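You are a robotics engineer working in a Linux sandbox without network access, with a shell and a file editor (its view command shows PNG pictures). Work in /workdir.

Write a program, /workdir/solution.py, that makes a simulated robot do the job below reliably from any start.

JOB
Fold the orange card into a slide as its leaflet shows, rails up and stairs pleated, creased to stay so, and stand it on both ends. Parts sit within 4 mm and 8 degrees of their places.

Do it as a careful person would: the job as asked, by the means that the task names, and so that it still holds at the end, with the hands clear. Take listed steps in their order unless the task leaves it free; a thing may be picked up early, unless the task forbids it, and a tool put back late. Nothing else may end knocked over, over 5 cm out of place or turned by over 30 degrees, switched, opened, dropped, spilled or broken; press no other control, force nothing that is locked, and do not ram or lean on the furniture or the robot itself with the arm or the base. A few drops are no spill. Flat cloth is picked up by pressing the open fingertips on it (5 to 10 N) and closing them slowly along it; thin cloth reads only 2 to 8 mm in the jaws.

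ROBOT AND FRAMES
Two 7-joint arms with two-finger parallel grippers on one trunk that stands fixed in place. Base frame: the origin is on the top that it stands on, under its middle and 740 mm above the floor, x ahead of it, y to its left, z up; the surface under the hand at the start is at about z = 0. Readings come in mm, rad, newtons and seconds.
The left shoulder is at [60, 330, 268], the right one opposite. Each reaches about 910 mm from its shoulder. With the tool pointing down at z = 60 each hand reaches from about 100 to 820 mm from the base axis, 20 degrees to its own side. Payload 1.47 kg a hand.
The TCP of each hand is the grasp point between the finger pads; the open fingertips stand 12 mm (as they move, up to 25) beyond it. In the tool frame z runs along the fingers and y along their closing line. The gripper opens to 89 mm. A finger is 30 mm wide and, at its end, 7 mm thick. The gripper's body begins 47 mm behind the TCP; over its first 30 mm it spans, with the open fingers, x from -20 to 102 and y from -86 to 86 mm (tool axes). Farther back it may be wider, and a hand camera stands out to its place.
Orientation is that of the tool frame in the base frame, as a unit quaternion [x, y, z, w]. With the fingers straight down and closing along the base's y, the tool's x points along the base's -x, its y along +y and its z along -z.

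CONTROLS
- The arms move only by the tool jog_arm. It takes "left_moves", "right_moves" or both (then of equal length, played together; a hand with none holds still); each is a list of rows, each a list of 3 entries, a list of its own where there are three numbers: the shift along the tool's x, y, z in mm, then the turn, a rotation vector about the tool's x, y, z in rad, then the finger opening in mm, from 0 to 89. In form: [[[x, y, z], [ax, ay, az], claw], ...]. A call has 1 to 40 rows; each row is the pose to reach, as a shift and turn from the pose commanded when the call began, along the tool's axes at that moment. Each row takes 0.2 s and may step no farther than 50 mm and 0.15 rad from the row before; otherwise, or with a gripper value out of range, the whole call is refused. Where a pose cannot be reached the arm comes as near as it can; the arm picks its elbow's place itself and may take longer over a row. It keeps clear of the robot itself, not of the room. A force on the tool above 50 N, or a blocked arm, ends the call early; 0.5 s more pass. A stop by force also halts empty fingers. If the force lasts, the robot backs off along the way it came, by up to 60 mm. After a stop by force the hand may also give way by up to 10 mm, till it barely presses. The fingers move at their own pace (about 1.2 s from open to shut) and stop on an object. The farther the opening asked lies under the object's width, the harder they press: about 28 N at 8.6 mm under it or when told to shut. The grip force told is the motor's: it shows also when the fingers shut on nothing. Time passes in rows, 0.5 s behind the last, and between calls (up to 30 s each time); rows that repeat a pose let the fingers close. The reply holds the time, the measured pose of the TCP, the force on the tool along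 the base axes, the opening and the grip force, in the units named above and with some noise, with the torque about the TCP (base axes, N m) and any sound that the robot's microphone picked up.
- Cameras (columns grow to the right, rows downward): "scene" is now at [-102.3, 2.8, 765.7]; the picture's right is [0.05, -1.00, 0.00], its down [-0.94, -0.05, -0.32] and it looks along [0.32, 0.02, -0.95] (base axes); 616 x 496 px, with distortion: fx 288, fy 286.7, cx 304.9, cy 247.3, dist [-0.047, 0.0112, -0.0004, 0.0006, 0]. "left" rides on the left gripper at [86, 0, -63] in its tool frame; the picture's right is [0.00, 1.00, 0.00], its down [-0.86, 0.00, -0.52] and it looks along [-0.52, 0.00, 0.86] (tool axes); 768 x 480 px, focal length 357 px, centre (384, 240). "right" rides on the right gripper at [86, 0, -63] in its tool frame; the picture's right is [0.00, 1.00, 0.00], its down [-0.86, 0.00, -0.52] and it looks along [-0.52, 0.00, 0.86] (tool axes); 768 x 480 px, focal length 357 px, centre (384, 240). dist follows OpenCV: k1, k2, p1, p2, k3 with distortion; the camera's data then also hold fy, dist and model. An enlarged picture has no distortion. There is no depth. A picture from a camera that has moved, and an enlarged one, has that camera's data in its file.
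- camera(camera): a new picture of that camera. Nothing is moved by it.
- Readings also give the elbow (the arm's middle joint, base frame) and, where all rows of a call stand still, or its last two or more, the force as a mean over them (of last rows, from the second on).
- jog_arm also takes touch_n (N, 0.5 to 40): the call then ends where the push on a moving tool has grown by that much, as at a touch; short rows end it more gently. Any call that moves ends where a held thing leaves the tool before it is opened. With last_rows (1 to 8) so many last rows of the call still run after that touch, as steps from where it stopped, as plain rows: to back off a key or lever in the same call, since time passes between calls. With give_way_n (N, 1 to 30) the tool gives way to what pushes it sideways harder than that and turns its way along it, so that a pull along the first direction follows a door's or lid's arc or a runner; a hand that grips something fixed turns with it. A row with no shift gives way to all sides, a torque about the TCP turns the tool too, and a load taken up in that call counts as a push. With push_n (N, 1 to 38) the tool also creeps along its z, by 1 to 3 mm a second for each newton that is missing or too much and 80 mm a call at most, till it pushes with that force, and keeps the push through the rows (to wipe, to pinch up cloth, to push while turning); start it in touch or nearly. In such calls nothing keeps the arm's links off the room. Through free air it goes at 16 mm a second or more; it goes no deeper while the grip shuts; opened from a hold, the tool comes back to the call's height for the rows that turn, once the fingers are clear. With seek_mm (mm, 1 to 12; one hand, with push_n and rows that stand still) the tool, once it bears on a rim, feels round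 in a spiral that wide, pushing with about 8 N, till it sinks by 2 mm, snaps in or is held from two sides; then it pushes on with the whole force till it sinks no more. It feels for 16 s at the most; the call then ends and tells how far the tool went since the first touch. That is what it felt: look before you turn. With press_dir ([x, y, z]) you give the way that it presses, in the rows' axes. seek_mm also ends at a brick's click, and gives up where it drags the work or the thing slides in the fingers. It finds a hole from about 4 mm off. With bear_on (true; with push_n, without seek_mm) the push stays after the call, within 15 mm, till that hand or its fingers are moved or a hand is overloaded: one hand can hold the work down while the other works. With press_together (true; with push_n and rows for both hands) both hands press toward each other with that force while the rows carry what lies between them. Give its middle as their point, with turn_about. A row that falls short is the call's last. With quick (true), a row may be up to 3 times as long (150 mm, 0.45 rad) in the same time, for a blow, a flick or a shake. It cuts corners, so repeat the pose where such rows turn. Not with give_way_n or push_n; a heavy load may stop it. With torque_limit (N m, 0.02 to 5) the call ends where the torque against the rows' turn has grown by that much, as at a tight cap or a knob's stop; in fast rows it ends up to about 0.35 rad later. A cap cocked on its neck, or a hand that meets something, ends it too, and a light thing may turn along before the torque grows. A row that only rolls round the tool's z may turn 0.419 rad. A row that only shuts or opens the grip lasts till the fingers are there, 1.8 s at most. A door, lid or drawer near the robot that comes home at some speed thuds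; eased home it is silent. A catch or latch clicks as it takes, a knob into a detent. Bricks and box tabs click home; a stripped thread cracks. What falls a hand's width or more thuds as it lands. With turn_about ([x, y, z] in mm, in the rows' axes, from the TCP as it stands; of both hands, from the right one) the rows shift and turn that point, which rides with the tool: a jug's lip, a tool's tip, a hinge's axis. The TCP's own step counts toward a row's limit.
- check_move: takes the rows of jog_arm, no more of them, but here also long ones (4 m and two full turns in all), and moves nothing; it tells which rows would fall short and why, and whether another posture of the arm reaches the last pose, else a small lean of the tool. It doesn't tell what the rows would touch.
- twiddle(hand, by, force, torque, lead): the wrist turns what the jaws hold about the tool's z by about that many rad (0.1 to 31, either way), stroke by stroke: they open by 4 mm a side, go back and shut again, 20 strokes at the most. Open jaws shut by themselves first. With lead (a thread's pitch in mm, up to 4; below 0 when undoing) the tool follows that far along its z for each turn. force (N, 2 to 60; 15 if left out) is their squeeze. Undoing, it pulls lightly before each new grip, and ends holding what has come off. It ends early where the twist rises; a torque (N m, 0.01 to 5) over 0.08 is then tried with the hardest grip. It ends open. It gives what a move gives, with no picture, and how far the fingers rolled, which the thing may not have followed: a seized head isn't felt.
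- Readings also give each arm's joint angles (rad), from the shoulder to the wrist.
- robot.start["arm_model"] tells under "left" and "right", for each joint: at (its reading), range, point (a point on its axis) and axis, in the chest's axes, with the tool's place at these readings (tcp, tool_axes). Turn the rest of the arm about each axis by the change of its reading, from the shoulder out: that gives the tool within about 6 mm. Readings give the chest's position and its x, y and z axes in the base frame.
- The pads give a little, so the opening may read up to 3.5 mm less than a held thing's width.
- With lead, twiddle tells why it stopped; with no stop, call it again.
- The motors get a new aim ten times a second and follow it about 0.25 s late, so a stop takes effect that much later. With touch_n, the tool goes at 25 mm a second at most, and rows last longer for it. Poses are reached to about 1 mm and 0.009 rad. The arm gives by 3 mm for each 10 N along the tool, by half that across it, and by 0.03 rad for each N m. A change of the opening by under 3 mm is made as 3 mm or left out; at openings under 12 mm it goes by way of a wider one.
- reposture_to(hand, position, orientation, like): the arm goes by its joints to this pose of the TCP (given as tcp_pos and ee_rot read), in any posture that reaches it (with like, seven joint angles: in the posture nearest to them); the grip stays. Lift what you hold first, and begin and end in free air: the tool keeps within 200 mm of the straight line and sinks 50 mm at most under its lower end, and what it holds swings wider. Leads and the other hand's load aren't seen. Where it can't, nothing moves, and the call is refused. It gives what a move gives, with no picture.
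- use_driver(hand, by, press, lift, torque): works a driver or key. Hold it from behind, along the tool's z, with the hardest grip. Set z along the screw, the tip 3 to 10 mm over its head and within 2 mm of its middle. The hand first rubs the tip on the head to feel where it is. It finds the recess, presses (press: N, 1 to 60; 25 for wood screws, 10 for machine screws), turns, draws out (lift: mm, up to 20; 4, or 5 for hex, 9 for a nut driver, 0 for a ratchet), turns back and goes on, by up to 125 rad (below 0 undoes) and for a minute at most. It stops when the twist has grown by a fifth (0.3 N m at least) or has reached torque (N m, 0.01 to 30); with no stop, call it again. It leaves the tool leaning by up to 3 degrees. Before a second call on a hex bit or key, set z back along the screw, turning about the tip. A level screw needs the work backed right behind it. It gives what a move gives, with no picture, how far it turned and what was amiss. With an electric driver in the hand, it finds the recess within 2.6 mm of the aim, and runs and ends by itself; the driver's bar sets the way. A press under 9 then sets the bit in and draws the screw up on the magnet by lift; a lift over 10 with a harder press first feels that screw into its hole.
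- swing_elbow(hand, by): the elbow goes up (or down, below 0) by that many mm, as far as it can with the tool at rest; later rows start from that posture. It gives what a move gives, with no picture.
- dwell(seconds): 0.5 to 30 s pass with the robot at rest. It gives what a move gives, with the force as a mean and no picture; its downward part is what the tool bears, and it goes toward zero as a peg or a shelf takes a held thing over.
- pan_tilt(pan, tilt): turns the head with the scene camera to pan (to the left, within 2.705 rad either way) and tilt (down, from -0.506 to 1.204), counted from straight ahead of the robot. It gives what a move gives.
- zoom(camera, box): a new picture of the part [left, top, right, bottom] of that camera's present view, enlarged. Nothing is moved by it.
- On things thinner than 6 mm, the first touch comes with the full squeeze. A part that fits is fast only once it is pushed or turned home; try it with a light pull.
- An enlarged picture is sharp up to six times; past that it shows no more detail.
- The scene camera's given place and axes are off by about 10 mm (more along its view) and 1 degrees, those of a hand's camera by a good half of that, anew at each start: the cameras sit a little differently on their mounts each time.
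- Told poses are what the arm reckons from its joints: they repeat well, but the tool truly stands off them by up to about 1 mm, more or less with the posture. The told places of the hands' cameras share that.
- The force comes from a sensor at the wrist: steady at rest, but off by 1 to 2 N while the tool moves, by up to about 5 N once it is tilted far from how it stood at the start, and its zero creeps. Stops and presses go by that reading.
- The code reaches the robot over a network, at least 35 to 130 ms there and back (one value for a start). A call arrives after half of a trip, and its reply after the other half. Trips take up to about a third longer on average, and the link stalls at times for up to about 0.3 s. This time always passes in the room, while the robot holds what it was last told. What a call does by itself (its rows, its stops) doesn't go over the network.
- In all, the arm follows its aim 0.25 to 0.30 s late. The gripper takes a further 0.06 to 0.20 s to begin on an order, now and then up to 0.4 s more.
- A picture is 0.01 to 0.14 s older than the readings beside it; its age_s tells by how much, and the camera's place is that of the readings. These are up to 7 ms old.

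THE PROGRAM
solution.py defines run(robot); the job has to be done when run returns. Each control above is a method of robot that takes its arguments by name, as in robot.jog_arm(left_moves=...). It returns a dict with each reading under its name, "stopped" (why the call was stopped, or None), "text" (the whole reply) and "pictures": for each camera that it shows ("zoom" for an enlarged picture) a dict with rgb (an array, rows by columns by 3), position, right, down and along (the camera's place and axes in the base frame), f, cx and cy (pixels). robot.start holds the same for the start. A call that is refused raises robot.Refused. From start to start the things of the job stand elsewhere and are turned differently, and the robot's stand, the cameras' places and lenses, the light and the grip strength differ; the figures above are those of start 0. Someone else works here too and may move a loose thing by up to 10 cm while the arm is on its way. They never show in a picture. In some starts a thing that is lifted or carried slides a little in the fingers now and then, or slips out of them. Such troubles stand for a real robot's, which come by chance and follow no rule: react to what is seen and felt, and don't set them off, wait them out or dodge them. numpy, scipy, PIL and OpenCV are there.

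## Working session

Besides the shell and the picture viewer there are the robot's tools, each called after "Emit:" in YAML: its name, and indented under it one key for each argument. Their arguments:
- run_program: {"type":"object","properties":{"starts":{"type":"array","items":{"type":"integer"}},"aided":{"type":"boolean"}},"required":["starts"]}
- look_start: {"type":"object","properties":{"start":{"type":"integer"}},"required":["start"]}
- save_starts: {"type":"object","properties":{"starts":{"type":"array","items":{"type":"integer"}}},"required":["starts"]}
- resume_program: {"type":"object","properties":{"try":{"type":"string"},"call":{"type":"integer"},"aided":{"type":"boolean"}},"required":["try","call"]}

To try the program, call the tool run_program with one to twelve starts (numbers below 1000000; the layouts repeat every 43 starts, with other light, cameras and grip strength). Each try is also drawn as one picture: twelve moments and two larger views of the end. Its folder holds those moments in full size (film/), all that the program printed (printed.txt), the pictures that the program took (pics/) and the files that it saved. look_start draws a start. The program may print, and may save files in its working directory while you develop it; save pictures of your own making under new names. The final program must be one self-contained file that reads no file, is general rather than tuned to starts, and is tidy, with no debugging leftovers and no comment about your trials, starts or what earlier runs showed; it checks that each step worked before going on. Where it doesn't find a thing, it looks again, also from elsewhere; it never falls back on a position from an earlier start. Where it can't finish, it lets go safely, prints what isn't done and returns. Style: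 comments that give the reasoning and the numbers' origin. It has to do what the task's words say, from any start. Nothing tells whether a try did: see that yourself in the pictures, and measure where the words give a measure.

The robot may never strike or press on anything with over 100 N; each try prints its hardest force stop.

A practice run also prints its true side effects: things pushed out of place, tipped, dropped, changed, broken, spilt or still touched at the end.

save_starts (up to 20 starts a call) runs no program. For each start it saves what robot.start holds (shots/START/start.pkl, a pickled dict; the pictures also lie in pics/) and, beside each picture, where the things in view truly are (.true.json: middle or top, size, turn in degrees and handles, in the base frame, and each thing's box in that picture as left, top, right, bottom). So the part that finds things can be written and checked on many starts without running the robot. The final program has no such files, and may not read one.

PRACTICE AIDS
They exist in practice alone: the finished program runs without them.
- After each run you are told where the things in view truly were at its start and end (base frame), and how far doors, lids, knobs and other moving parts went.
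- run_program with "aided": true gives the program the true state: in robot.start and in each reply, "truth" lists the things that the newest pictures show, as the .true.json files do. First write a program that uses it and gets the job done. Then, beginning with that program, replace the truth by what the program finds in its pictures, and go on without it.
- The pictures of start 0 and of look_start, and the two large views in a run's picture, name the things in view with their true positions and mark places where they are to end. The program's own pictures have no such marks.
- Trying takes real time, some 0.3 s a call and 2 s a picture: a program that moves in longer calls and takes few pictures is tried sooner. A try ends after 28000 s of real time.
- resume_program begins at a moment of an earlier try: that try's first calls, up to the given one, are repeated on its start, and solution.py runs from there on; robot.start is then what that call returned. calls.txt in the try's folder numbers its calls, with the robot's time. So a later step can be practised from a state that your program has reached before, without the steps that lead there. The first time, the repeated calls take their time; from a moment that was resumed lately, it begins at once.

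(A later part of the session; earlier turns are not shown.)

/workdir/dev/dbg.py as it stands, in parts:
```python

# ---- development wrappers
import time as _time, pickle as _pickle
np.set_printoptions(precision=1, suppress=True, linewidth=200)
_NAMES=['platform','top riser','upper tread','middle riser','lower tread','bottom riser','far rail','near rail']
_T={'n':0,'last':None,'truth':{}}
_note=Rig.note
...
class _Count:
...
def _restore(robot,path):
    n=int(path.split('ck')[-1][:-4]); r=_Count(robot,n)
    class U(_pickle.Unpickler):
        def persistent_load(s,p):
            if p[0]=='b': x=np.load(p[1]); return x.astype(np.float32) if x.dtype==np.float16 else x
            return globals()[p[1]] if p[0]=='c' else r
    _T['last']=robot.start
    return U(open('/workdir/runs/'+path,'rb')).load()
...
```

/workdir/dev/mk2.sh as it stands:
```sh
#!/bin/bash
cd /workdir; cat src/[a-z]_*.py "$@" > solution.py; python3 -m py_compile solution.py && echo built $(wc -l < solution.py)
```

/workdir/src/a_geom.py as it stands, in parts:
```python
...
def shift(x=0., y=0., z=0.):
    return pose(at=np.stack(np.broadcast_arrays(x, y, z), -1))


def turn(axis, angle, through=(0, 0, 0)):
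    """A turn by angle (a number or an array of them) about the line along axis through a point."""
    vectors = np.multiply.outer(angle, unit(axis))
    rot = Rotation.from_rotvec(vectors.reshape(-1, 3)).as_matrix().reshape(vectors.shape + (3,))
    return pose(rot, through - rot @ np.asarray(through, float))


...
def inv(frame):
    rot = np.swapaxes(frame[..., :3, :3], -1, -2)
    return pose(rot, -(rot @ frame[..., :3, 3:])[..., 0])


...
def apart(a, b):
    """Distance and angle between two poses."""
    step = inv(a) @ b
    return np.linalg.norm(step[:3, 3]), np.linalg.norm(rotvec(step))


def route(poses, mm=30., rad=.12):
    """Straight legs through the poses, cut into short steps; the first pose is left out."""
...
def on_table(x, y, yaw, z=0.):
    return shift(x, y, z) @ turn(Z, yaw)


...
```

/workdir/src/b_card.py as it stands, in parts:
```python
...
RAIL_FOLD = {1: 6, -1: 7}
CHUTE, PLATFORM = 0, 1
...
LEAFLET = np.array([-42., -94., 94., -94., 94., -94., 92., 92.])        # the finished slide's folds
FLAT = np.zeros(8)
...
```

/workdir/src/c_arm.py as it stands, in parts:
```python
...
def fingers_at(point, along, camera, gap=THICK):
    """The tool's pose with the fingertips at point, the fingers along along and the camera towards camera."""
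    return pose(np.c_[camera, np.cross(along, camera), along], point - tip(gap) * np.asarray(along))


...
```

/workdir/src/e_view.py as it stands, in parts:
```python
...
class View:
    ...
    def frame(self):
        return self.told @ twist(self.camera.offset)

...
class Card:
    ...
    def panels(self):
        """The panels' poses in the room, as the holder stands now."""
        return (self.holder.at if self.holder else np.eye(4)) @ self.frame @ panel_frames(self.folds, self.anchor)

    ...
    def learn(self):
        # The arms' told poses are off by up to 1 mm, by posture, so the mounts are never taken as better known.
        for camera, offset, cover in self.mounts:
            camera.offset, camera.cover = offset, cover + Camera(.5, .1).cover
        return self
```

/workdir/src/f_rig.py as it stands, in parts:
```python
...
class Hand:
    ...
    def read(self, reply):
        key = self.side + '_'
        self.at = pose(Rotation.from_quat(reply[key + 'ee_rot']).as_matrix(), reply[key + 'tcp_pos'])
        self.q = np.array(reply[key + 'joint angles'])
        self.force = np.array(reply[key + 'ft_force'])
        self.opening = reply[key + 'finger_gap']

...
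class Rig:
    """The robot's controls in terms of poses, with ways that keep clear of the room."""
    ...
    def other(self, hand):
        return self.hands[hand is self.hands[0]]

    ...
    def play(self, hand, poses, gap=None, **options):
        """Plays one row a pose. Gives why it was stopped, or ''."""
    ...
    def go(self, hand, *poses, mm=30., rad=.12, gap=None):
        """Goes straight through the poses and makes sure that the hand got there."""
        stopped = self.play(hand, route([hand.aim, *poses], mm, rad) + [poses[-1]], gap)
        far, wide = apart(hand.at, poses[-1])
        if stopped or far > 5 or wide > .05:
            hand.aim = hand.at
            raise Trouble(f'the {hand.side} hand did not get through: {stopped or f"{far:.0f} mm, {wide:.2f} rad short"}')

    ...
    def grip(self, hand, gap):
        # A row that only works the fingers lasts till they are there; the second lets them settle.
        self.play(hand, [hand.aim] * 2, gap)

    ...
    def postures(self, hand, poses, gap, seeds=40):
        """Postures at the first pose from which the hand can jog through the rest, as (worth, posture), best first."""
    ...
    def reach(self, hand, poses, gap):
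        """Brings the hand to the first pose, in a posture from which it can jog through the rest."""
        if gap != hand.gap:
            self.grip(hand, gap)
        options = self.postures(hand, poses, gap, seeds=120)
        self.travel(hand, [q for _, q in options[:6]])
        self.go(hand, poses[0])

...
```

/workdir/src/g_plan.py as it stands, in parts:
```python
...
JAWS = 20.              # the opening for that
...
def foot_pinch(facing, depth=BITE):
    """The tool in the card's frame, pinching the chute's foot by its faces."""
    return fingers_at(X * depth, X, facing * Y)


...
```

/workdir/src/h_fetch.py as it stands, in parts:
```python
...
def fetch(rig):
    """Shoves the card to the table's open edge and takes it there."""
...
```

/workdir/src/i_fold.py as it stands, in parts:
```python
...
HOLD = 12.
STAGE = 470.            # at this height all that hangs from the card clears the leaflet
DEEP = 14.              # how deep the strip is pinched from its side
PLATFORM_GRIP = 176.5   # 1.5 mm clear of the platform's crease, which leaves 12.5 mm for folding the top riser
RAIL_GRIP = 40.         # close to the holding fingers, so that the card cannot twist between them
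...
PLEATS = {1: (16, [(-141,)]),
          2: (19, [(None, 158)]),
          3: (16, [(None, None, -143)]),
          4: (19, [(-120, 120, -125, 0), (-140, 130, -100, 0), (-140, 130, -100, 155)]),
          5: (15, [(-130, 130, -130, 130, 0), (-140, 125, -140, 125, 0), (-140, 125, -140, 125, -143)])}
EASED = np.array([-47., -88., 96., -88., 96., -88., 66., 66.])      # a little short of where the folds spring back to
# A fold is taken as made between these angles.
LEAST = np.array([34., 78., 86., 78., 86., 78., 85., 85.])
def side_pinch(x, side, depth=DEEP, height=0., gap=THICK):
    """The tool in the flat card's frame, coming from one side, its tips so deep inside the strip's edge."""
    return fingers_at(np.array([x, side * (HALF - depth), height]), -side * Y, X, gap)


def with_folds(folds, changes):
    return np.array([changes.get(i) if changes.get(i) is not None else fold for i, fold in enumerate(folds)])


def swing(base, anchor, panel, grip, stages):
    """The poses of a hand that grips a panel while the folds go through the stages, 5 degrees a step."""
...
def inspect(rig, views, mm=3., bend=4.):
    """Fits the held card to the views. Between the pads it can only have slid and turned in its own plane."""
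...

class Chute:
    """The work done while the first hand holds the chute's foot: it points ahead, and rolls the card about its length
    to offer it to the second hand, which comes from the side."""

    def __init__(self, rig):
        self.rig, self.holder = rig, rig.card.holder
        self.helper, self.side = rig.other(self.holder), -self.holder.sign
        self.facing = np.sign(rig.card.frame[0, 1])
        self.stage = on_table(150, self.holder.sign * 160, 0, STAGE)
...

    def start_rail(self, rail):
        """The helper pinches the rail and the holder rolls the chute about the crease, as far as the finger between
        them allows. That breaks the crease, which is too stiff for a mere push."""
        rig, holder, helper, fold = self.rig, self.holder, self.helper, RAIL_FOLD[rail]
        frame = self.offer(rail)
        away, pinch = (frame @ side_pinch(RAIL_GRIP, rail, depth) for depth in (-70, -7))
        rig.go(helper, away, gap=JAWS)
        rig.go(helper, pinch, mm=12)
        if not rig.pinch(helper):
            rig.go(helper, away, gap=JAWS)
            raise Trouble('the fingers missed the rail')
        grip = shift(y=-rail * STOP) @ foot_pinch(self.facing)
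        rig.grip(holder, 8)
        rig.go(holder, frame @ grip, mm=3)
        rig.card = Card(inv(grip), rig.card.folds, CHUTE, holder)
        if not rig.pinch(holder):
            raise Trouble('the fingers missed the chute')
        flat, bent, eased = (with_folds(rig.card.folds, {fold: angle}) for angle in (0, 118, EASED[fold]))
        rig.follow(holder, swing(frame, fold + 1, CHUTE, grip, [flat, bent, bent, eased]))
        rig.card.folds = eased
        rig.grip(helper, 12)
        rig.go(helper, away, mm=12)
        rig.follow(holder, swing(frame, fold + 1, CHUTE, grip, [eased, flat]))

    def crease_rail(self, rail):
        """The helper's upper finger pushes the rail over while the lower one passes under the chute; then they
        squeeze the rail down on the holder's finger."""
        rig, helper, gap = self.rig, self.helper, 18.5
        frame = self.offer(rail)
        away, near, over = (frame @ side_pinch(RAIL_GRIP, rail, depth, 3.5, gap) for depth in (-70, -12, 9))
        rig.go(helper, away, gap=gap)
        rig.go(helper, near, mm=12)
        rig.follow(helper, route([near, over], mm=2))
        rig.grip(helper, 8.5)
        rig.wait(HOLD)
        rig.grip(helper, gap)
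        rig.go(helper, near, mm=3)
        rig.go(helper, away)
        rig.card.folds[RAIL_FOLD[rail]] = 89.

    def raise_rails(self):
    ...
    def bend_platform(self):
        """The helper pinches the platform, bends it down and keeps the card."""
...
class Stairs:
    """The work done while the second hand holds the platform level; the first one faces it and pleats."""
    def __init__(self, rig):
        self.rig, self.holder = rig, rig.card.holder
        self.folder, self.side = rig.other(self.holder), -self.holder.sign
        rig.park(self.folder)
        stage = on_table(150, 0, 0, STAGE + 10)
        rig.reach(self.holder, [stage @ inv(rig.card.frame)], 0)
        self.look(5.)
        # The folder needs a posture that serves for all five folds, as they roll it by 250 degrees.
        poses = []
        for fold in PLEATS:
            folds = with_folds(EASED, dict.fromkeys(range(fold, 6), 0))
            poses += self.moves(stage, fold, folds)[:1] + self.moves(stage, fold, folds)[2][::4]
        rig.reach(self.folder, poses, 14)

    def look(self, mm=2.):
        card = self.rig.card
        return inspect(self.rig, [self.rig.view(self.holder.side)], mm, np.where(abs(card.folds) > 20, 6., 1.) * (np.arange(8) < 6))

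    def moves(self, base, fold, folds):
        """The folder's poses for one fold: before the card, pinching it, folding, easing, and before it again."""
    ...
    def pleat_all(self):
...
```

```bash
cd /workdir && python3 - <<'E'
p='src/i_fold.py'; s=open(p).read()
s=s.replace("STAGE = 470.            # at this height all that hangs from the card clears the leaflet\n","")
s=s.replace("""# A fold is taken as made""","""# Where the card is folded, for the left hand as first hand: x, y, heading, z, and the roll towards the other hand.
# A search on the arms' model found these to leave both arms the most room; the later ones serve where a wall is near.
CHUTE_STAGES = [(330, -110, -.8, 530, .9), (370, 240, -.45, 530, .9), (230, 40, -.45, 600, .9), (230, 140, -.45, 530, .9)]
STAIRS_STAGES = [(240, 120, 0, 540, 0), (180, -100, 0, 540, 0), (240, 120, .45, 480, 0)]
# A fold is taken as made""")
a=s.index("class Chute:"); b=s.index("    def start_rail")
s=s[:a]+'''def best_stage(rig, first, stages, ways):
    """Of the stages, mirrored as need be, the one at which both hands can best go their ways."""
    def worth(stage):
        return min(max([w for w, _ in rig.postures(hand, way, JAWS, seeds=80)], default=-np.inf) for hand, way in ways(stage))

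    stages = [on_table(x, first.sign * y, first.sign * yaw, z) @ turn(X, -first.sign * roll) for x, y, yaw, z, roll in stages]
    return max(stages, key=lambda stage: worth(stage) - 5 * (stage is not stages[0]))


class Chute:
    """The work done while the first hand holds the chute's foot: it rolls the card about its length to offer it to the
    second hand, which comes from the side."""

    def __init__(self, rig):
        self.rig, self.holder = rig, rig.card.holder
        self.helper, self.side = rig.other(self.holder), -self.holder.sign
        self.facing, self.angle = np.sign(rig.card.frame[0, 1]), np.pi / 2
        self.stage = best_stage(rig, self.holder, CHUTE_STAGES, self.ways)
        for (hand, way), gap in zip(self.ways(self.stage), (0, JAWS)):
            rig.reach(hand, way, gap)
        # Views from three rolls of either hand tell the card's seat apart from the camera's error.
        views = [self.view(look, tilt) for look, tilt in ((-np.pi / 2, .6), (-np.pi / 2, 0), (0, -.6), (np.pi / 2, 0))]
        inspect(rig, views, 5., .5).learn()

    def ways(self, stage):
        """All that the two hands are going to do there, in outline."""
        self.stage, grip, holding = stage, foot_pinch(self.facing), []
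        for rail, angles in ((-self.side, (.5, .75, 1)), (self.side, (.75, .5, .25, 0))):
            holding += [self.rolled(np.pi * a) @ grip for a in angles]
            bent = with_folds(FLAT, {RAIL_FOLD[rail]: 120})
            holding += swing(self.rolled(np.pi * angles[-1]), RAIL_FOLD[rail] + 1, CHUTE, grip, [FLAT, bent, FLAT])[3::4]
        helping = [self.look_from(np.pi * a) for a in (-.5, 0, .5, 0)] + [stage @ side_pinch(RAIL_GRIP, self.side)]
        helping += swing(stage, CHUTE, PLATFORM, side_pinch(PLATFORM_GRIP, self.side), [FLAT, 2 * LEAFLET])[::4]
        return (self.holder, holding + [holding[-1] @ shift(z=-70)]), (self.helper, helping)

    def rolled(self, angle):
        """The card with its printed face up at 0, towards the helper at a quarter turn and down at half a turn."""
        return self.stage @ turn(X, -self.side * angle)

    def roll_to(self, angle):
        seat = inv(self.rig.card.frame)
        self.rig.go(self.holder, *[self.rolled(a) @ seat for a in np.linspace(self.angle, angle, 4)[1:]])
        self.angle = angle

    def look_from(self, angle):
        return self.rolled(np.pi / 2) @ shift(120) @ turn(Z, angle) @ fingers_at(X * 15 + Z * 115, -Z, X)

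    def view(self, angle=np.pi / 2, tilt=0.):
        self.rig.go(self.helper, self.look_from(angle))
        self.roll_to(np.pi / 2 + tilt)
        return self.rig.view(self.helper.side)

    def offer(self, rail):
        """Rolls the card till that rail is the helper's, and gives the card's frame."""
        self.roll_to(0 if rail == self.side else np.pi)
        return self.rig.card.panels()[CHUTE]

'''+s[b:]
a=s.index("        stage = on_table(150, 0, 0, STAGE + 10)"); b=s.index("    def look(self")
s=s[:a]+'''        ways = self.ways(best_stage(rig, self.folder, STAIRS_STAGES, self.ways))
        for (hand, way), gap in zip(ways, (0, 14)):
            rig.reach(hand, way, gap)
        self.look(5.)

    def ways(self, stage):
        """The folder needs a posture that serves for all five folds, which roll it by 250 degrees."""
        pleating = []
        for fold in PLEATS:
            before, _, folding, _, after = self.moves(stage, fold, with_folds(EASED, dict.fromkeys(range(fold, 6), 0)))
            pleating += [before, *folding[::6], folding[-1], after]
        return (self.holder, [stage @ inv(self.rig.card.frame)]), (self.folder, pleating)

'''+s[b:]
open(p,'w').write(s)
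p='dev/dbg.py'; s=open(p).read()
s=s.replace("# ---- development wrappers\n","""# ---- development wrappers
import builtins as _b
def print(*a,**k):
    with open('log.txt','a') as f: _b.print(*a,file=f)
""")
s+='''
def _guard(f):
    def g(robot):
        import traceback
        try: f(robot)
        except Exception as e:
            print(''.join(l for l in traceback.format_exc().splitlines(True) if '~~' not in l and '^^' not in l and 'r=f(*a' not in l and ', in g' not in l)[-900:]); _b.print('FAILED',repr(e)[:200])
    return g
'''
open(p,'w').write(s)
E
cat > dev/r1.py <<'E'
@_guard
def run(robot):
    _T['ck']=1; rig=Rig(_Count(robot))
    fetch(rig)
    chute=Chute(rig); print([h.q for h in rig.hands],chute.stage[:3,3])
    chute.raise_rails(); chute.bend_platform()
    st=Stairs(rig); print([h.q for h in rig.hands]); st.pleat_all()
E
cat > dev/log.sh <<'E'
#!/bin/bash
# dev/log.sh [lines] [run]
d=${2:-$(ls -d /workdir/runs/* | tail -1)}; echo $d; cut -c1-170 $d/log.txt | tail -${1:-40}
E
chmod +x dev/log.sh; dev/mk2.sh dev/dbg.py dev/r1.py
```

```text
built 1433
```

Emit:
run_program:
  starts: [26]
  aided: true

```text
start 26: the program ran to its end; ended at 319 s after 162 calls; force stops 0; side effects: card slide is still touched; picture: runs/041_start26/film.png
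truly, at the start (base frame, mm): orange card slide middle [141.0, 19.0, 1.0], turned -116.0 degrees; orange card slide far rail middle [170.0, 4.0, 1.0], turned to 0.0 degrees (shut 92.0, open 0.0); orange card slide platform middle [97.0, -73.0, 1.0], turned to -0.0 degrees (shut -42.0, open 0.0); orange card slide near rail middle [111.0, 32.0, 1.0], turned to 0.0 degrees (shut 92.0, open 0.0); orange card slide top riser middle [81.0, -106.0, 1.0], turned to -0.0 degrees (shut -94.0, open 0.0); orange card slide upper tread middle [69.0, -131.0, 1.0], turned to -0.0 degrees (shut 94.0, open 0.0)
truly, at the end (base frame, mm): orange card slide middle [385.0, -166.0, 529.0], turned -46.0 degrees; orange card slide near rail middle [368.0, -185.0, 509.0], turned to 0.3 degrees (shut 92.0, open 0.0); orange card slide far rail middle [401.0, -152.0, 551.0], turned to 29.4 degrees (shut 92.0, open 0.0); orange card slide platform middle [456.0, -240.0, 530.0], turned to -0.3 degrees (shut -42.0, open 0.0); orange card slide top riser middle [481.0, -265.0, 530.0], turned to -0.1 degrees (shut -94.0, open 0.0); orange card slide upper tread middle [501.0, -285.0, 530.0], turned to 0.0 degrees (shut 94.0, open 0.0); orange card slide middle riser middle [521.0, -305.0, 530.0], turned to 0.0 degrees (shut -94.0, open 0.0); orange card slide lower tread middle [540.0, -325.0, 530.0], turned to 0.0 degrees (shut 94.0, open 0.0); orange card slide bottom riser middle [560.0, -345.0, 530.0], turned to 0.0 degrees (shut -94.0, open 0.0)
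truly, parts that move: orange card slide far rail turns from 92 (shut) to 0 (open) degrees: 0 at the start, 0 to 92.5 on the way, 29.4 at the end; orange card slide platform turns from -42 (shut) to 0 (open) degrees: -0 at the start, -0.5 to -0 on the way, -0.3 at the end; orange card slide near rail turns from 92 (shut) to 0 (open) degrees: 0 at the start, 0 to 0.3 on the way, 0.3 at the end; orange card slide top riser turns from -94 (shut) to 0 (open) degrees: -0 at the start, -0.1 to -0 on the way, -0.1 at the end; orange card slide upper tread turns from 94 (shut) to 0 (open) degrees: -0 at the start, -0 to -0 on the way, 0 at the end; orange card slide middle riser turns from -94 (shut) to 0 (open) degrees: -0 at the start, -0 to -0 on the way, 0 at the end; orange card slide lower tread turns from 94 (shut) to 0 (open) degrees: -0 at the start, -0 to -0 on the way, 0 at the end; orange card slide bottom riser turns from -94 (shut) to 0 (open) degrees: -0 at the start, -0 to -0 on the way, 0 at the end
FAILED Trouble('a rail does not stay up')
```

```bash
cd /workdir && dev/log.sh 42
```

```text
/workdir/runs/041_start26
> study ['left'] t27 call 19
 fit2 t63 n1 match 1.00 moved [-0.1  0.1 -0. ] [ 0.  0. -0.] chute err [ 0.   2.7 -0.1]
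 fit3 t63 n1 match 1.00 moved [-0.1  0.2  0. ] [ 0.  0. -0.] chute err [ 0.1  2.7 -0.1]
 fit4 t63 n5 match 1.00 moved [ 2.4  1.5 -0. ] [-0.   0.  -0.4] chute err [-0.3  0.2 -0.1]
> plan_shove [] t63 call 43
> plan_nudge [] t63 call 43
> plan_shove [] t63 call 43
   stroke left 1 171 [ 142.  -109.9] [ 229.5 -100.1] cpu 1
   stroke left 1 250 [  66.7 -133.9] [  66.8 -134. ] cpu 2
> shove [] t63 call 43
 fit5 t81 n1 match 0.99 moved [-0.   1.2 -0. ] [-0. -0.  0.] chute err [ 0.8 -0.3 -0.1] end err [ 1.1 -0.5  0. ]
 fit6 t83 n1 match 0.97 moved [0.7 0.2 0. ] [-0. -0.  0.] chute err [ 0.6 -1.1 -0.1] end err [ 1.  -1.2  0.1]
 fit7 t99 n1 match 0.99 moved [  1.8 -32.8  -0. ] [-0.  -0.   7.7] chute err [-0.2 -0.2 -0.3] end err [-0.1 -0.4 -0.7]
> plan_shove [] t99 call 62
   stroke left 1 171 [ 138.6 -100.2] [229.4 -96.6] cpu 1
> shove [] t99 call 62
 fit8 t105 n1 match 1.00 moved [-0.2 -0.1 -0. ] [ 0.  -0.   0.1] chute err [-0.1 -0.  -0.2] end err [ 0.2 -0.5 -0.5]
 fit9 t106 n1 match 1.00 moved [-1.1  0.7  0. ] [-0. -0. -0.] chute err [ 1.2 -0.2 -0.2] end err [ 1.4 -0.6 -0.4]
 fit10 t120 n1 match 0.99 moved [-0.7  1.8 -0.1] [-0. -0. -1.] chute err [ 0.9 -0.1 -0.1] end err [0.2 0.2 0. ]
> take ['left', 1] t120 call 77
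 fit11 t128 n1 match 0.99 moved [ 0.3 -0.9 -0. ] [ 0.  -0.  -0.1] chute err [ 0.   0.5 -0.1] end err [-0.7  1.   0.1]
> __init__ [<<run_path>.Rig object at 0x7f5c38551be0>] t136 call 87
 fit12 t178 n4 match 0.98 moved [1.  1.  0.7] [-0.2  0.2 -0.2] chute err [ 0.5 -0.5  0.2] end err [-0.1 -0.6 -0.8]
[array([ 0.5, -0.5,  0.7,  2.4,  0.6, -0.5,  0.7]), array([-0.1, -0.6, -0. ,  1.5,  0.5,  1.7, -0.7])] [ 330. -110.  530.]
> start_rail [1] t178 call 115
> crease_rail [1] t208 call 126
 fit13 t242 n1 match 0.99 moved [0.  0.6 0.7] [-0.1  0.3 -0.2] chute err [ 0.1 -0.5  0.6] end err [ 0.2 -1.  -0.4]
     folds [-0.1 -0.   0.   0.   0.1  0.1 46.2  0.2] true [-0.3, -0.1, 0.0, -0.0, 0.0, -0.0, 46.1, 0.3]
> crease_rail [1] t242 call 138
 fit14 t280 n1 match 0.99 moved [0.1 0.1 0.3] [-0.1  0.  -0. ] chute err [ 0.6 -0.3  1. ] end err [-0.6 -1.  -0.9]
     folds [-0.2 -0.   0.1  0.1  0.2  0.2 42.7  0.3] true [-0.3, -0.1, 0.0, 0.0, 0.0, -0.0, 42.3, 0.3]
> crease_rail [1] t280 call 150
 fit15 t319 n1 match 0.99 moved [-0.1  0.   0.2] [-0.1  0.  -0.1] chute err [ 0.5 -1.   0.6] end err [-0.4 -1.4 -0.4]
     folds [-0.2 -0.   0.1  0.1  0.2  0.2 30.5  0.4] true [-0.3, -0.1, 0.0, 0.0, 0.0, 0.0, 29.4, 0.3]
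Traceback (most recent call last):
  File "solution.py", line 1432, in run
    chute.raise_rails(); chute.bend_platform()
  File "solution.py", line 1246, in raise_rails
    raise Trouble('a rail does not stay up')
<run_path>.Trouble: a rail does not stay up
```

```bash
cd /workdir && cat >> dev/dbg.py <<'E'
def _trace(rig,cam,every=4,pics=False):
    """splits follow() into pieces and prints the true folds"""
    def follow(hand,poses):
        for i in range(0,len(poses),every):
            p=poses[i:i+every]; rig.play(hand,p+p[-1:]); r=rig.robot.camera(camera=cam); t={th['name'].replace('orange card slide ','') :th for th in (r['truth']['things'] if isinstance(r['truth'],dict) else r['truth'])}
            print('   ',i+len(p),[t.get(n,{}).get('now') for n in _NAMES],'gaps',[h.opening for h in rig.hands],'F',hand.force,'M',_T['last'][hand.side+'_ft_torque'],'off %.1f %.3f'%apart(hand.at,hand.aim))
    rig.follow=follow
E
cat > dev/r2.py <<'E'
@_guard
def run(robot):
    ch,rail=_restore(robot,'041_start26/ck115.pkl'); _trace(ch.rig,'right',4)
    ch.start_rail(rail); ch.crease_rail(rail)
E
dev/mk2.sh dev/dbg.py dev/r2.py
```

```text
built 1437
```

Emit:
resume_program:
  try: "041_start26"
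  call: 115
  aided: true

```text
start 26: the program ran to its end; ended at 189 s after 1 calls; force stops 0; side effects: card slide is still touched; picture: runs/042_start26/film.png
truly, at the start (base frame, mm): orange card slide middle [141.0, 19.0, 1.0], turned -116.0 degrees; orange card slide far rail middle [170.0, 4.0, 1.0], turned to 0.0 degrees (shut 92.0, open 0.0); orange card slide platform middle [97.0, -73.0, 1.0], turned to -0.0 degrees (shut -42.0, open 0.0); orange card slide near rail middle [111.0, 32.0, 1.0], turned to 0.0 degrees (shut 92.0, open 0.0); orange card slide top riser middle [81.0, -106.0, 1.0], turned to -0.0 degrees (shut -94.0, open 0.0); orange card slide upper tread middle [69.0, -131.0, 1.0], turned to -0.0 degrees (shut 94.0, open 0.0)
truly, at the end (base frame, mm): orange card slide middle [385.0, -166.0, 529.0], turned -46.0 degrees; orange card slide near rail middle [404.0, -149.0, 550.0], turned to 0.3 degrees (shut 92.0, open 0.0); orange card slide far rail middle [367.0, -184.0, 509.0], turned to 0.0 degrees (shut 92.0, open 0.0)
truly, parts that move: orange card slide far rail turns from 92 (shut) to 0 (open) degrees: 0 at the start, 0 to 0 on the way, 0 at the end; orange card slide platform turns from -42 (shut) to 0 (open) degrees: -0 at the start, -0.4 to -0 on the way, -0.2 at the end; orange card slide near rail turns from 92 (shut) to 0 (open) degrees: 0 at the start, 0 to 0.3 on the way, 0.3 at the end; orange card slide top riser turns from -94 (shut) to 0 (open) degrees: -0 at the start, -0.1 to -0 on the way, -0.1 at the end; orange card slide upper tread turns from 94 (shut) to 0 (open) degrees: -0 at the start, -0 to -0 on the way, 0 at the end; orange card slide middle riser turns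 from -94 (shut) to 0 (open) degrees: -0 at the start, -0 to -0 on the way, -0 at the end; orange card slide lower tread turns from 94 (shut) to 0 (open) degrees: -0 at the start, -0 to -0 on the way, 0 at the end; orange card slide bottom riser turns from -94 (shut) to 0 (open) degrees: -0 at the start, -0 to -0 on the way, -0 at the end
FAILED Trouble('the left hand did not get through: 1 mm, 1.57 rad short')
```

```bash
cd /workdir && dev/log.sh 42; ls $(ls -d runs/* | tail -1)/pics | grep png
```

```text
/workdir/runs/042_start26
> start_rail [1] t185 call 115
Traceback (most recent call last):
  File "solution.py", line 1437, in run
    ch.start_rail(rail); ch.crease_rail(rail)
  File "solution.py", line 1201, in start_rail
    frame = self.offer(rail)
  File "solution.py", line 1194, in offer
    self.roll_to(0 if rail == self.side else np.pi)
  File "solution.py", line 1181, in roll_to
    self.rig.go(self.holder, *[self.rolled(a) @ seat for a in np.linspace(self.angle, angle, 4)[1:]])
<run_path>.Trouble: the left hand did not get through: 1 mm, 1.57 rad short
ls: cannot access 'runs/042_start26/pics': No such file or directory
```

```bash
cd /workdir && awk '$2>174 && $2<190' runs/041_start26/calls.txt; awk '{print $4}' runs/041_start26/calls.txt | sort | uniq -c; sed -i 's/def g(\*x,\*\*k): _T\[.calls.\]+=1; return f(\*x,\*\*k)/def g(*x,**k):\n            try: r=f(*x,**k)\n            except s.real.Refused as e: print("   refused",a,str(e)[:150]); raise\n            _T["calls"]+=1; return r/' dev/dbg.py; grep -n -A5 "def __getattr__(s,a):$" dev/dbg.py | head -12
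```

```text
111 175.6 s jog_arm
112 177.6 s jog_arm
113 177.6 s camera
114 181.6 s jog_arm
115 185.2 s jog_arm
116 187.2 s jog_arm
117 188.8 s jog_arm
     25 camera
      5 dwell
     83 jog_arm
      6 pan_tilt
     41 reposture_to
58:    def __getattr__(s,a):
59-        f=getattr(s.real,a)
60-        if a in ('start','Refused'): return f
61-        def g(*x,**k):
62-            try: r=f(*x,**k)
63-            except s.real.Refused as e: print("   refused",a,str(e)[:150]); raise
```

```bash
cd /workdir && cp runs/041_start26/ck115.pkl runs/041_start26/ck113.pkl && sed -i 's/ck115/ck113/' dev/r2.py && dev/mk2.sh dev/dbg.py dev/r2.py
```

```text
built 1440
```

Emit:
resume_program:
  try: "041_start26"
  call: 113
  aided: true

```text
start 26: the program ran to its end; ended at 245 s after 49 calls; force stops 0; side effects: card slide is still touched; picture: runs/043_start26/film.png
truly, at the start (base frame, mm): orange card slide middle [141.0, 19.0, 1.0], turned -116.0 degrees; orange card slide far rail middle [170.0, 4.0, 1.0], turned to 0.0 degrees (shut 92.0, open 0.0); orange card slide platform middle [97.0, -73.0, 1.0], turned to -0.0 degrees (shut -42.0, open 0.0); orange card slide near rail middle [111.0, 32.0, 1.0], turned to 0.0 degrees (shut 92.0, open 0.0); orange card slide top riser middle [81.0, -106.0, 1.0], turned to -0.0 degrees (shut -94.0, open 0.0); orange card slide upper tread middle [69.0, -131.0, 1.0], turned to -0.0 degrees (shut 94.0, open 0.0)
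truly, at the end (base frame, mm): orange card slide middle [385.0, -166.0, 530.0], turned -46.0 degrees; orange card slide far rail middle [369.0, -183.0, 548.0], turned to 54.9 degrees (shut 92.0, open 0.0)
truly, parts that move: orange card slide far rail turns from 92 (shut) to 0 (open) degrees: 0 at the start, 0 to 116.9 on the way, 54.9 at the end; orange card slide platform turns from -42 (shut) to 0 (open) degrees: -0 at the start, -0.4 to -0 on the way, -0.4 at the end; orange card slide near rail turns from 92 (shut) to 0 (open) degrees: 0 at the start, 0 to 0.3 on the way, 0.3 at the end; orange card slide top riser turns from -94 (shut) to 0 (open) degrees: -0 at the start, -0.1 to -0 on the way, -0.1 at the end; orange card slide upper tread turns from 94 (shut) to 0 (open) degrees: -0 at the start, -0 to -0 on the way, 0 at the end; orange card slide middle riser turns from -94 (shut) to 0 (open) degrees: -0 at the start, -0 to -0 on the way, -0 at the end; orange card slide lower tread turns from 94 (shut) to 0 (open) degrees: -0 at the start, -0 to -0 on the way, 0 at the end; orange card slide bottom riser turns from -94 (shut) to 0 (open) degrees: -0 at the start, -0 to -0 on the way, -0 at the end
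```

```bash
cd /workdir && dev/log.sh 42; ls $(ls -d runs/* | tail -1)/pics | grep png | tr '\n' ' '
```

```text
/workdir/runs/043_start26
> start_rail [1] t177 call 113
    4 [-0.4, -0.1, 0.0, -0.0, 0.0, -0.0, 18.2, 0.3] gaps [2.1, 2.1] F [0.3 0.8 0.9] M [0.15, 0.04, -0.21] off 0.5 0.005
    8 [-0.4, -0.1, 0.0, -0.0, 0.0, -0.0, 37.7, 0.3] gaps [2.1, 2.1] F [0.6 0.3 0.5] M [0.13, 0.04, -0.15] off 0.6 0.003
    12 [-0.4, -0.1, 0.0, -0.0, 0.0, -0.0, 57.5, 0.3] gaps [2.1, 2.1] F [-0.1  0.6  0.9] M [0.17, 0.09, -0.19] off 0.5 0.003
    16 [-0.4, -0.1, 0.0, -0.0, 0.0, -0.0, 77.5, 0.3] gaps [2.1, 2.1] F [0.2 0.3 0.6] M [0.12, 0.08, -0.22] off 0.5 0.004
    20 [-0.4, -0.1, 0.0, -0.0, 0.0, -0.0, 97.3, 0.3] gaps [2.1, 2.1] F [-0.6  1.1 -0.2] M [0.1, 0.06, -0.28] off 0.9 0.004
    24 [-0.4, -0.1, 0.0, -0.0, 0.0, -0.0, 116.9, 0.3] gaps [2.1, 2.1] F [ 0.   0.7 -0.1] M [0.05, 0.03, -0.19] off 0.7 0.007
    28 [-0.4, -0.1, 0.0, -0.0, 0.0, -0.0, 103.0, 0.3] gaps [2.1, 2.1] F [-0.6  0.8 -1. ] M [0.04, 0.04, -0.18] off 0.7 0.004
    32 [-0.4, -0.1, 0.0, -0.0, 0.0, -0.0, 84.6, 0.3] gaps [2.1, 2.1] F [-0.3  1.3 -0.6] M [0.06, 0.09, -0.15] off 0.4 0.005
    36 [-0.4, -0.1, 0.0, -0.0, 0.0, -0.0, 65.8, 0.3] gaps [2.1, 2.1] F [ 0.5  1.  -0.2] M [0.11, 0.14, -0.16] off 0.5 0.002
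    4 [-0.4, -0.1, 0.0, -0.0, 0.0, -0.0, 60.1, 0.3] gaps [2.1, 11.9] F [0.3 1.5 0.7] M [0.07, 0.09, -0.18] off 0.6 0.005
    8 [-0.4, -0.1, 0.0, -0.0, 0.0, -0.0, 60.1, 0.3] gaps [2.1, 11.9] F [0.  1.2 1.4] M [0.13, 0.13, -0.12] off 1.2 0.004
    12 [-0.4, -0.1, 0.0, -0.0, 0.0, -0.0, 60.1, 0.3] gaps [2.1, 11.9] F [0.1 1.5 0.7] M [0.07, 0.1, -0.15] off 0.2 0.005
    14 [-0.4, -0.1, 0.0, -0.0, 0.0, -0.0, 60.1, 0.3] gaps [2.1, 11.9] F [-0.2  1.5  0.6] M [0.06, 0.08, -0.12] off 0.8 0.005
> crease_rail [1] t218 call 148
    4 [-0.4, -0.1, 0.0, -0.0, 0.0, -0.0, 68.6, 0.3] gaps [2.1, 19.2] F [-2.4 -2.3  0.5] M [-0.06, -0.1, -0.06] off 0.8 0.004
    8 [-0.4, -0.1, 0.0, -0.0, 0.0, -0.0, 91.8, 0.3] gaps [2.1, 19.6] F [-3.2 -3.1  0. ] M [-0.07, -0.05, -0.02] off 0.9 0.005
    11 [-0.4, -0.1, 0.0, -0.0, 0.0, -0.0, 109.2, 0.3] gaps [2.1, 19.2] F [-3.2 -2.4  0.2] M [-0.06, -0.02, -0.01] off 1.2 0.005
139_right.png 149_right.png 152_right.png 154_right.png 156_right.png 158_right.png 160_right.png 162_right.png 164_right.png 167_right.png 171_right.png 173_right.png 175_right.png 177_right.png 183_right.png 185_right.png 187_right.png 
```

```bash
cd /workdir && python3 - <<'E'
from PIL import Image
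ims=[Image.open(f'/workdir/runs/043_start26/pics/{n}_right.png').crop((264,230,504,430)).resize((480,400),Image.LANCZOS) for n in (183,185,187)]
W=Image.new('RGB',(1440,400))
for i,m in enumerate(ims): W.paste(m,(480*i,0))
W.save('/tmp/m.png')
E
tail -14 runs/043_start26/calls.txt; grep -h -E "pushed|^V|done|free|118" runs/026_start26/printed.txt | cut -c1-170
```

```text
149 218.9 s jog_arm
150 219.9 s jog_arm
151 221.7 s jog_arm
152 223.3 s jog_arm
153 223.3 s camera
154 224.9 s jog_arm
155 225.0 s camera
156 226.4 s jog_arm
157 226.5 s camera
158 227.9 s jog_arm
159 240.4 s dwell
160 241.4 s jog_arm
161 243.6 s jog_arm
162 244.8 s jog_arm
118 [116.6, 0.2, -0.3, -0.0, -0.0, -0.0, -0.0, -0.0] FB [0.7 0.6 0.1] gaps 2.1 2.1 
free [59.8, 0.2, 1.1, 0.9, 0.6, 0.1, -0.0, -0.0] FB [-0.3 -0.3  0. ] gaps 2.1 11.9 
pushed [87.9, 0.2, 0.3, 0.8, 1.0, 0.7, 0.0, -0.0] FB [-5.8  0.5  9.8] gaps 2.1 15.0 
V [93.6, 0.2, 0.3, 0.7, 1.0, 0.7, 0.0, -0.0] FB [-1.8 -0.5  3.5] gaps 2.1 0.0 stopped in row 8 (right hand): the held thing left the tool;
done [59.5, 0.2, 0.2, 0.7, 1.0, 0.7, 0.0, -0.0] FB [-0.1 -0.2  0.1] gaps 2.1 12.9 
118 [59.5, 113.8, 0.2, 0.7, 1.0, 0.7, 0.0, -0.0] FB [ 1.5 -0.9  0. ] gaps 2.1 2.4 
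free [59.5, 58.2, 0.2, 0.7, 1.0, 0.7, 0.0, -0.0] FB [ 0.  -0.4 -0.3] gaps 2.1 11.9 
pushed [59.5, 115.1, 0.2, 0.7, 1.0, 0.7, 0.0, -0.0] FB [-0.2 -0.2  5.1] gaps 2.1 14.7 
V [59.5, 147.6, 0.2, 0.7, 1.0, 0.7, 0.0, -0.0] FB [ 0.  -0.9  4.7] gaps 2.1 3.8 
done [59.5, 88.5, 0.2, 0.7, 1.0, 0.7, 0.0, -0.0] FB [-0.2 -0.5  0.2] gaps 2.1 13.6 
```

View /tmp/m.png

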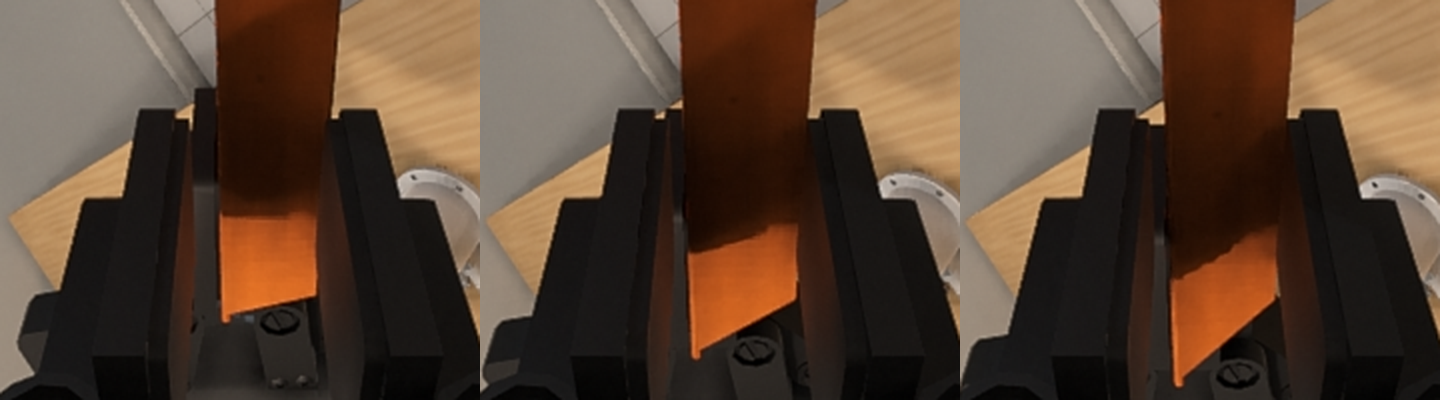

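```bash
cd /workdir && sed -n '116,126p' runs/041_start26/calls.txt; python3 - <<'E'
p='src/i_fold.py'; s=open(p).read()
s=s.replace("""        rig.follow(holder, swing(frame, fold + 1, CHUTE, grip, [flat, bent, bent, eased]))
""","""        rig.follow(holder, swing(frame, fold + 1, CHUTE, grip, [flat, bent]))
        rig.wait(HOLD / 2)
        rig.follow(holder, swing(frame, fold + 1, CHUTE, grip, [bent, eased]))
""")
a=s.index("        rig, helper, gap = self.rig, self.helper, 18.5"); b=s.index("        rig.card.folds[RAIL_FOLD[rail]] = 89.")
s=s[:a]+'''        rig, helper, gap = self.rig, self.helper, 15.5
        frame = self.offer(rail)
        # The upper pad runs 9 mm over the chute, so that the rail's edge cannot slip under it and jam.
        away, near, over, level = (frame @ side_pinch(RAIL_GRIP, rail, depth, height - gap / 2, gap)
                                   for depth, height in ((-70, 9), (-12, 9), (13, 9), (13, 11)))
        rig.go(helper, away, gap=gap)
        rig.go(helper, near, mm=12)
        rig.follow(helper, route([near, over], mm=2))
        rig.play(helper, [level] * 3, 5)
        rig.wait(HOLD)
        rig.grip(helper, 44)
        rig.go(helper, away, mm=12)
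'''+s[b:]
open(p,'w').write(s)
p='dev/dbg.py'; s=open(p).read()
s+='''
def _peek(rig,cam):
    """prints the true folds at each hold"""
    old=rig.wait
    def wait(s):
        old(s)
        if s>2:
            r=rig.robot.camera(camera=cam() if callable(cam) else cam); t={th['name'].replace('orange card slide ','') :th for th in (r['truth']['things'] if isinstance(r['truth'],dict) else r['truth'])}
            print('    held',[t.get(n,{}).get('now') for n in _NAMES],'gaps',[h.opening for h in rig.hands],'F',[h.force for h in rig.hands])
    return wait
'''
open(p,'w').write(s)
E
cat > dev/r2.py <<'E'
@_guard
def run(robot):
    ch,rail=_restore(robot,'041_start26/ck113.pkl'); rig=ch.rig; _T['ck']=1
    w=_peek(rig,'right'); Rig.wait=lambda s,t: w(t)
    ch.raise_rails(); ch.bend_platform()
    st=Stairs(rig); print([h.q for h in rig.hands]); st.pleat_all()
E
dev/mk2.sh dev/dbg.py dev/r2.py
```

```text
116 187.2 s jog_arm
117 188.8 s jog_arm
118 190.3 s jog_arm
119 191.4 s jog_arm
120 193.0 s jog_arm
121 201.0 s jog_arm
122 202.2 s jog_arm
123 204.2 s jog_arm
124 207.8 s jog_arm
125 209.2 s jog_arm
126 210.3 s jog_arm
built 1455
```

Emit:
resume_program:
  try: "041_start26"
  call: 113
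  aided: true

```text
start 26: the program ran to its end; ended at 533 s after 128 calls; force stops 0; side effects: card slide platform is still touched; picture: runs/044_start26/film.png
truly, at the start (base frame, mm): orange card slide middle [141.0, 19.0, 1.0], turned -116.0 degrees; orange card slide far rail middle [170.0, 4.0, 1.0], turned to 0.0 degrees (shut 92.0, open 0.0); orange card slide platform middle [97.0, -73.0, 1.0], turned to -0.0 degrees (shut -42.0, open 0.0); orange card slide near rail middle [111.0, 32.0, 1.0], turned to 0.0 degrees (shut 92.0, open 0.0); orange card slide top riser middle [81.0, -106.0, 1.0], turned to -0.0 degrees (shut -94.0, open 0.0); orange card slide upper tread middle [69.0, -131.0, 1.0], turned to -0.0 degrees (shut 94.0, open 0.0)
truly, at the end (base frame, mm): orange card slide middle [344.0, 120.0, 482.0], turned 1.0 degrees; orange card slide platform middle [421.0, 121.0, 540.0], turned to -47.1 degrees (shut -42.0, open 0.0); orange card slide top riser middle [444.0, 121.0, 526.0], turned to -86.3 degrees (shut -94.0, open 0.0); orange card slide upper tread middle [459.0, 121.0, 513.0], turned to 90.4 degrees (shut 94.0, open 0.0); orange card slide middle riser middle [475.0, 122.0, 500.0], turned to -84.5 degrees (shut -94.0, open 0.0); orange card slide near rail middle [339.0, 96.0, 488.0], turned to 93.3 degrees (shut 92.0, open 0.0); orange card slide lower tread middle [491.0, 122.0, 489.0], turned to 91.7 degrees (shut 94.0, open 0.0); orange card slide far rail middle [338.0, 144.0, 488.0], turned to 87.5 degrees (shut 92.0, open 0.0)
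truly, parts that move: orange card slide far rail turns from 92 (shut) to 0 (open) degrees: 0 at the start, 0 to 146.8 on the way, 87.5 at the end; orange card slide platform turns from -42 (shut) to 0 (open) degrees: -0 at the start, -77.2 to 0.2 on the way, -47.1 at the end; orange card slide near rail turns from 92 (shut) to 0 (open) degrees: 0 at the start, -0.5 to 156.2 on the way, 93.3 at the end; orange card slide top riser turns from -94 (shut) to 0 (open) degrees: -0 at the start, -140 to -0 on the way, -86.3 at the end; orange card slide upper tread turns from 94 (shut) to 0 (open) degrees: -0 at the start, -1 to 156.2 on the way, 90.4 at the end; orange card slide middle riser turns from -94 (shut) to 0 (open) degrees: -0 at the start, -140 to 2 on the way, -84.5 at the end; orange card slide lower tread turns from 94 (shut) to 0 (open) degrees: 0 at the start, -0.5 to 154.9 on the way, 91.7 at the end; orange card slide bottom riser turns from -94 (shut) to 0 (open) degrees: -0 at the start, -138.1 to 0.2 on the way, -81.9 at the end
```

```bash
cd /workdir && dev/log.sh 60
```

```text
/workdir/runs/044_start26
> start_rail [1] t177 call 113
    held [-0.3, None, None, None, None, None, 117.3, 0.3] gaps [2.1, 2.1] F [array([-0.9,  2.6, -1.7]), array([-0.5, -1.3,  2. ])]
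> crease_rail [1] t215 call 127
    held [-0.3, None, None, None, None, None, 146.8, 0.3] gaps [2.1, 6.6] F [array([ 1.8,  3.2, -2.4]), array([-3. , -2.1,  3.5])]
 fit1 t248 n1 match 1.00 moved [-0.1  0.5  0.6] [-0.   0.1 -0.2] chute err [ 0.8 -0.3  0.7] end err [-0.3 -0.9 -0.4]
     folds [-0.2 -0.1  0.   0.1  0.2  0.1 91.2  0.2] true [-0.3, -0.1, 0.0, -0.0, 0.0, -0.0, 87.7, 0.3]
> start_rail [-1] t248 call 139
    held [-0.3, None, None, None, None, None, 87.6, 117.2] gaps [2.1, 2.1] F [array([1.2, 1.5, 3.9]), array([-2.4, -0.6,  0.4])]
> crease_rail [-1] t285 call 153
    held [-0.3, None, None, None, None, None, 87.5, 156.2] gaps [2.1, 7.3] F [array([0.5, 2.4, 1.3]), array([-1.9, -0.9,  0.4])]
 fit2 t318 n1 match 1.00 moved [ 0.  -0.4  0.5] [ 0.2  0.2 -0.2] chute err [0.2 0.1 0.5] end err [-0.2 -0.8 -0.6]
     folds [-0.2 -0.1  0.   0.1  0.2  0.2 94.9 92.9] true [-0.3, -0.1, -0.0, -0.0, 0.0, -0.0, 87.5, 93.4]
> bend_platform [] t318 call 165
    held [-77.2, -0.2, -0.0, None, None, None, 87.5, 93.4] gaps [2.1, 2.1] F [array([0.4, 0.8, 1.3]), array([-1.4,  0.4,  0. ])]
> __init__ [<<run_path>.Rig object at 0x7fad2f751e80>] t351 call 175
 fit3 t370 n1 match 1.00 moved [-0.6 -0.5  0.1] [-0.2  0.   0.2] chute err [-0.6 -1.3  0.2] end err [195.3 462.3 111. ]
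     folds [-46.8  -0.5  -0.3   0.1   0.2   0.2  94.9  92.9] true [-47.1, -0.3, -0.0, -0.0, 0.0, -0.0, 87.5, 93.4]
[array([-0.4, -0.1,  0. ,  2. ,  1.5,  1.9, -0.2]), array([-0.6, -0.4,  0.9,  2.1,  1.9,  1.4, -0.2])]
> pleat [1] t370 call 187
    held [-47.1, -140.0, -1.0, -0.1, 0.0, -0.0, 87.5, 93.4] gaps [2.1, 2.1] F [array([-2.4,  1.6,  0.8]), array([-0.2,  2.6,  0.1])]
 fit4 t400 n1 match 1.00 moved [-0.  -0.5 -0. ] [-0.2  0.1  0.4] chute err [-0.7 -1.1  0.1] end err [-0.1 -1.1 -0.3]
     folds [-46.7 -84.1  -0.6  -0.2   0.1   0.2  94.9  92.9] true [-47.1, -84.0, -0.6, -0.1, 0.0, -0.0, 87.5, 93.4]
> pleat [2] t400 call 197
    held [-47.1, -83.0, 156.2, 1.3, 0.0, -0.0, 87.5, 93.4] gaps [2.1, 2.1] F [array([0.8, 2.2, 5. ]), array([-3.6,  2.5,  0.1])]
 fit5 t431 n1 match 1.00 moved [ 0.2 -0.3 -0.4] [-0.  -0.1  0.1] chute err [ 0.1 -1.1  0.4] end err [-0.  -0.1 -1.4]
     folds [-46.6 -85.7  89.2   0.1   0.1   0.2  94.9  92.9] true [-47.1, -85.8, 89.1, 1.2, 0.0, -0.0, 87.5, 93.4]
> pleat [3] t431 call 207
    held [-47.1, -83.9, 84.4, -140.0, -0.2, -0.0, 87.5, 93.4] gaps [2.1, 2.1] F [array([0.5, 2.3, 1.2]), array([-3.4,  2.4,  1.5])]
 fit6 t460 n1 match 1.00 moved [ 0.1 -0.8  0. ] [0.  0.1 0.2] chute err [ 0.3 -1.5  0.2] end err [ 0.5 -0.2 -0.4]
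     folds [-46.8 -83.6  84.7 -83.4  -0.2   0.2  94.9  92.9] true [-47.1, -83.9, 85.3, -83.7, -0.0, -0.0, 87.5, 93.3]
> pleat [4] t460 call 217
    held [-47.1, -140.0, 125.2, -95.6, 154.9, -0.0, 87.5, 93.3] gaps [2.1, 2.1] F [array([0.6, 2.2, 0.8]), array([-3.4,  2.6,  0.3])]
 fit7 t494 n1 match 1.00 moved [-0.5 -0.4 -0.4] [-0.  -0.1  0.2] chute err [-0.2 -1.5  0.1] end err [ 0.6  0.  -1.6]
     folds [-46.7 -85.7  89.  -84.   90.5   0.2  94.9  92.9] true [-47.1, -86.5, 90.2, -84.5, 91.5, -0.1, 87.5, 93.3]
> pleat [5] t494 call 228
    held [-47.1, -139.0, 131.4, -140.0, 112.4, -138.1, 87.5, 93.3] gaps [2.1, 2.1] F [array([0. , 2.5, 1.4]), array([-3.1,  2.2,  0.9])]
 fit8 t529 n1 match 1.00 moved [ 0.1 -0.2 -0.1] [ 0.1 -0.   0. ] chute err [-0.2 -0.6  0.1] end err [-0.2 -0.1 -2. ]
     folds [-46.6 -85.9  89.5 -84.2  90.7 -84.   94.9  92.9] true [-47.1, -86.3, 90.4, -84.6, 91.7, -81.9, 87.5, 93.3]
```

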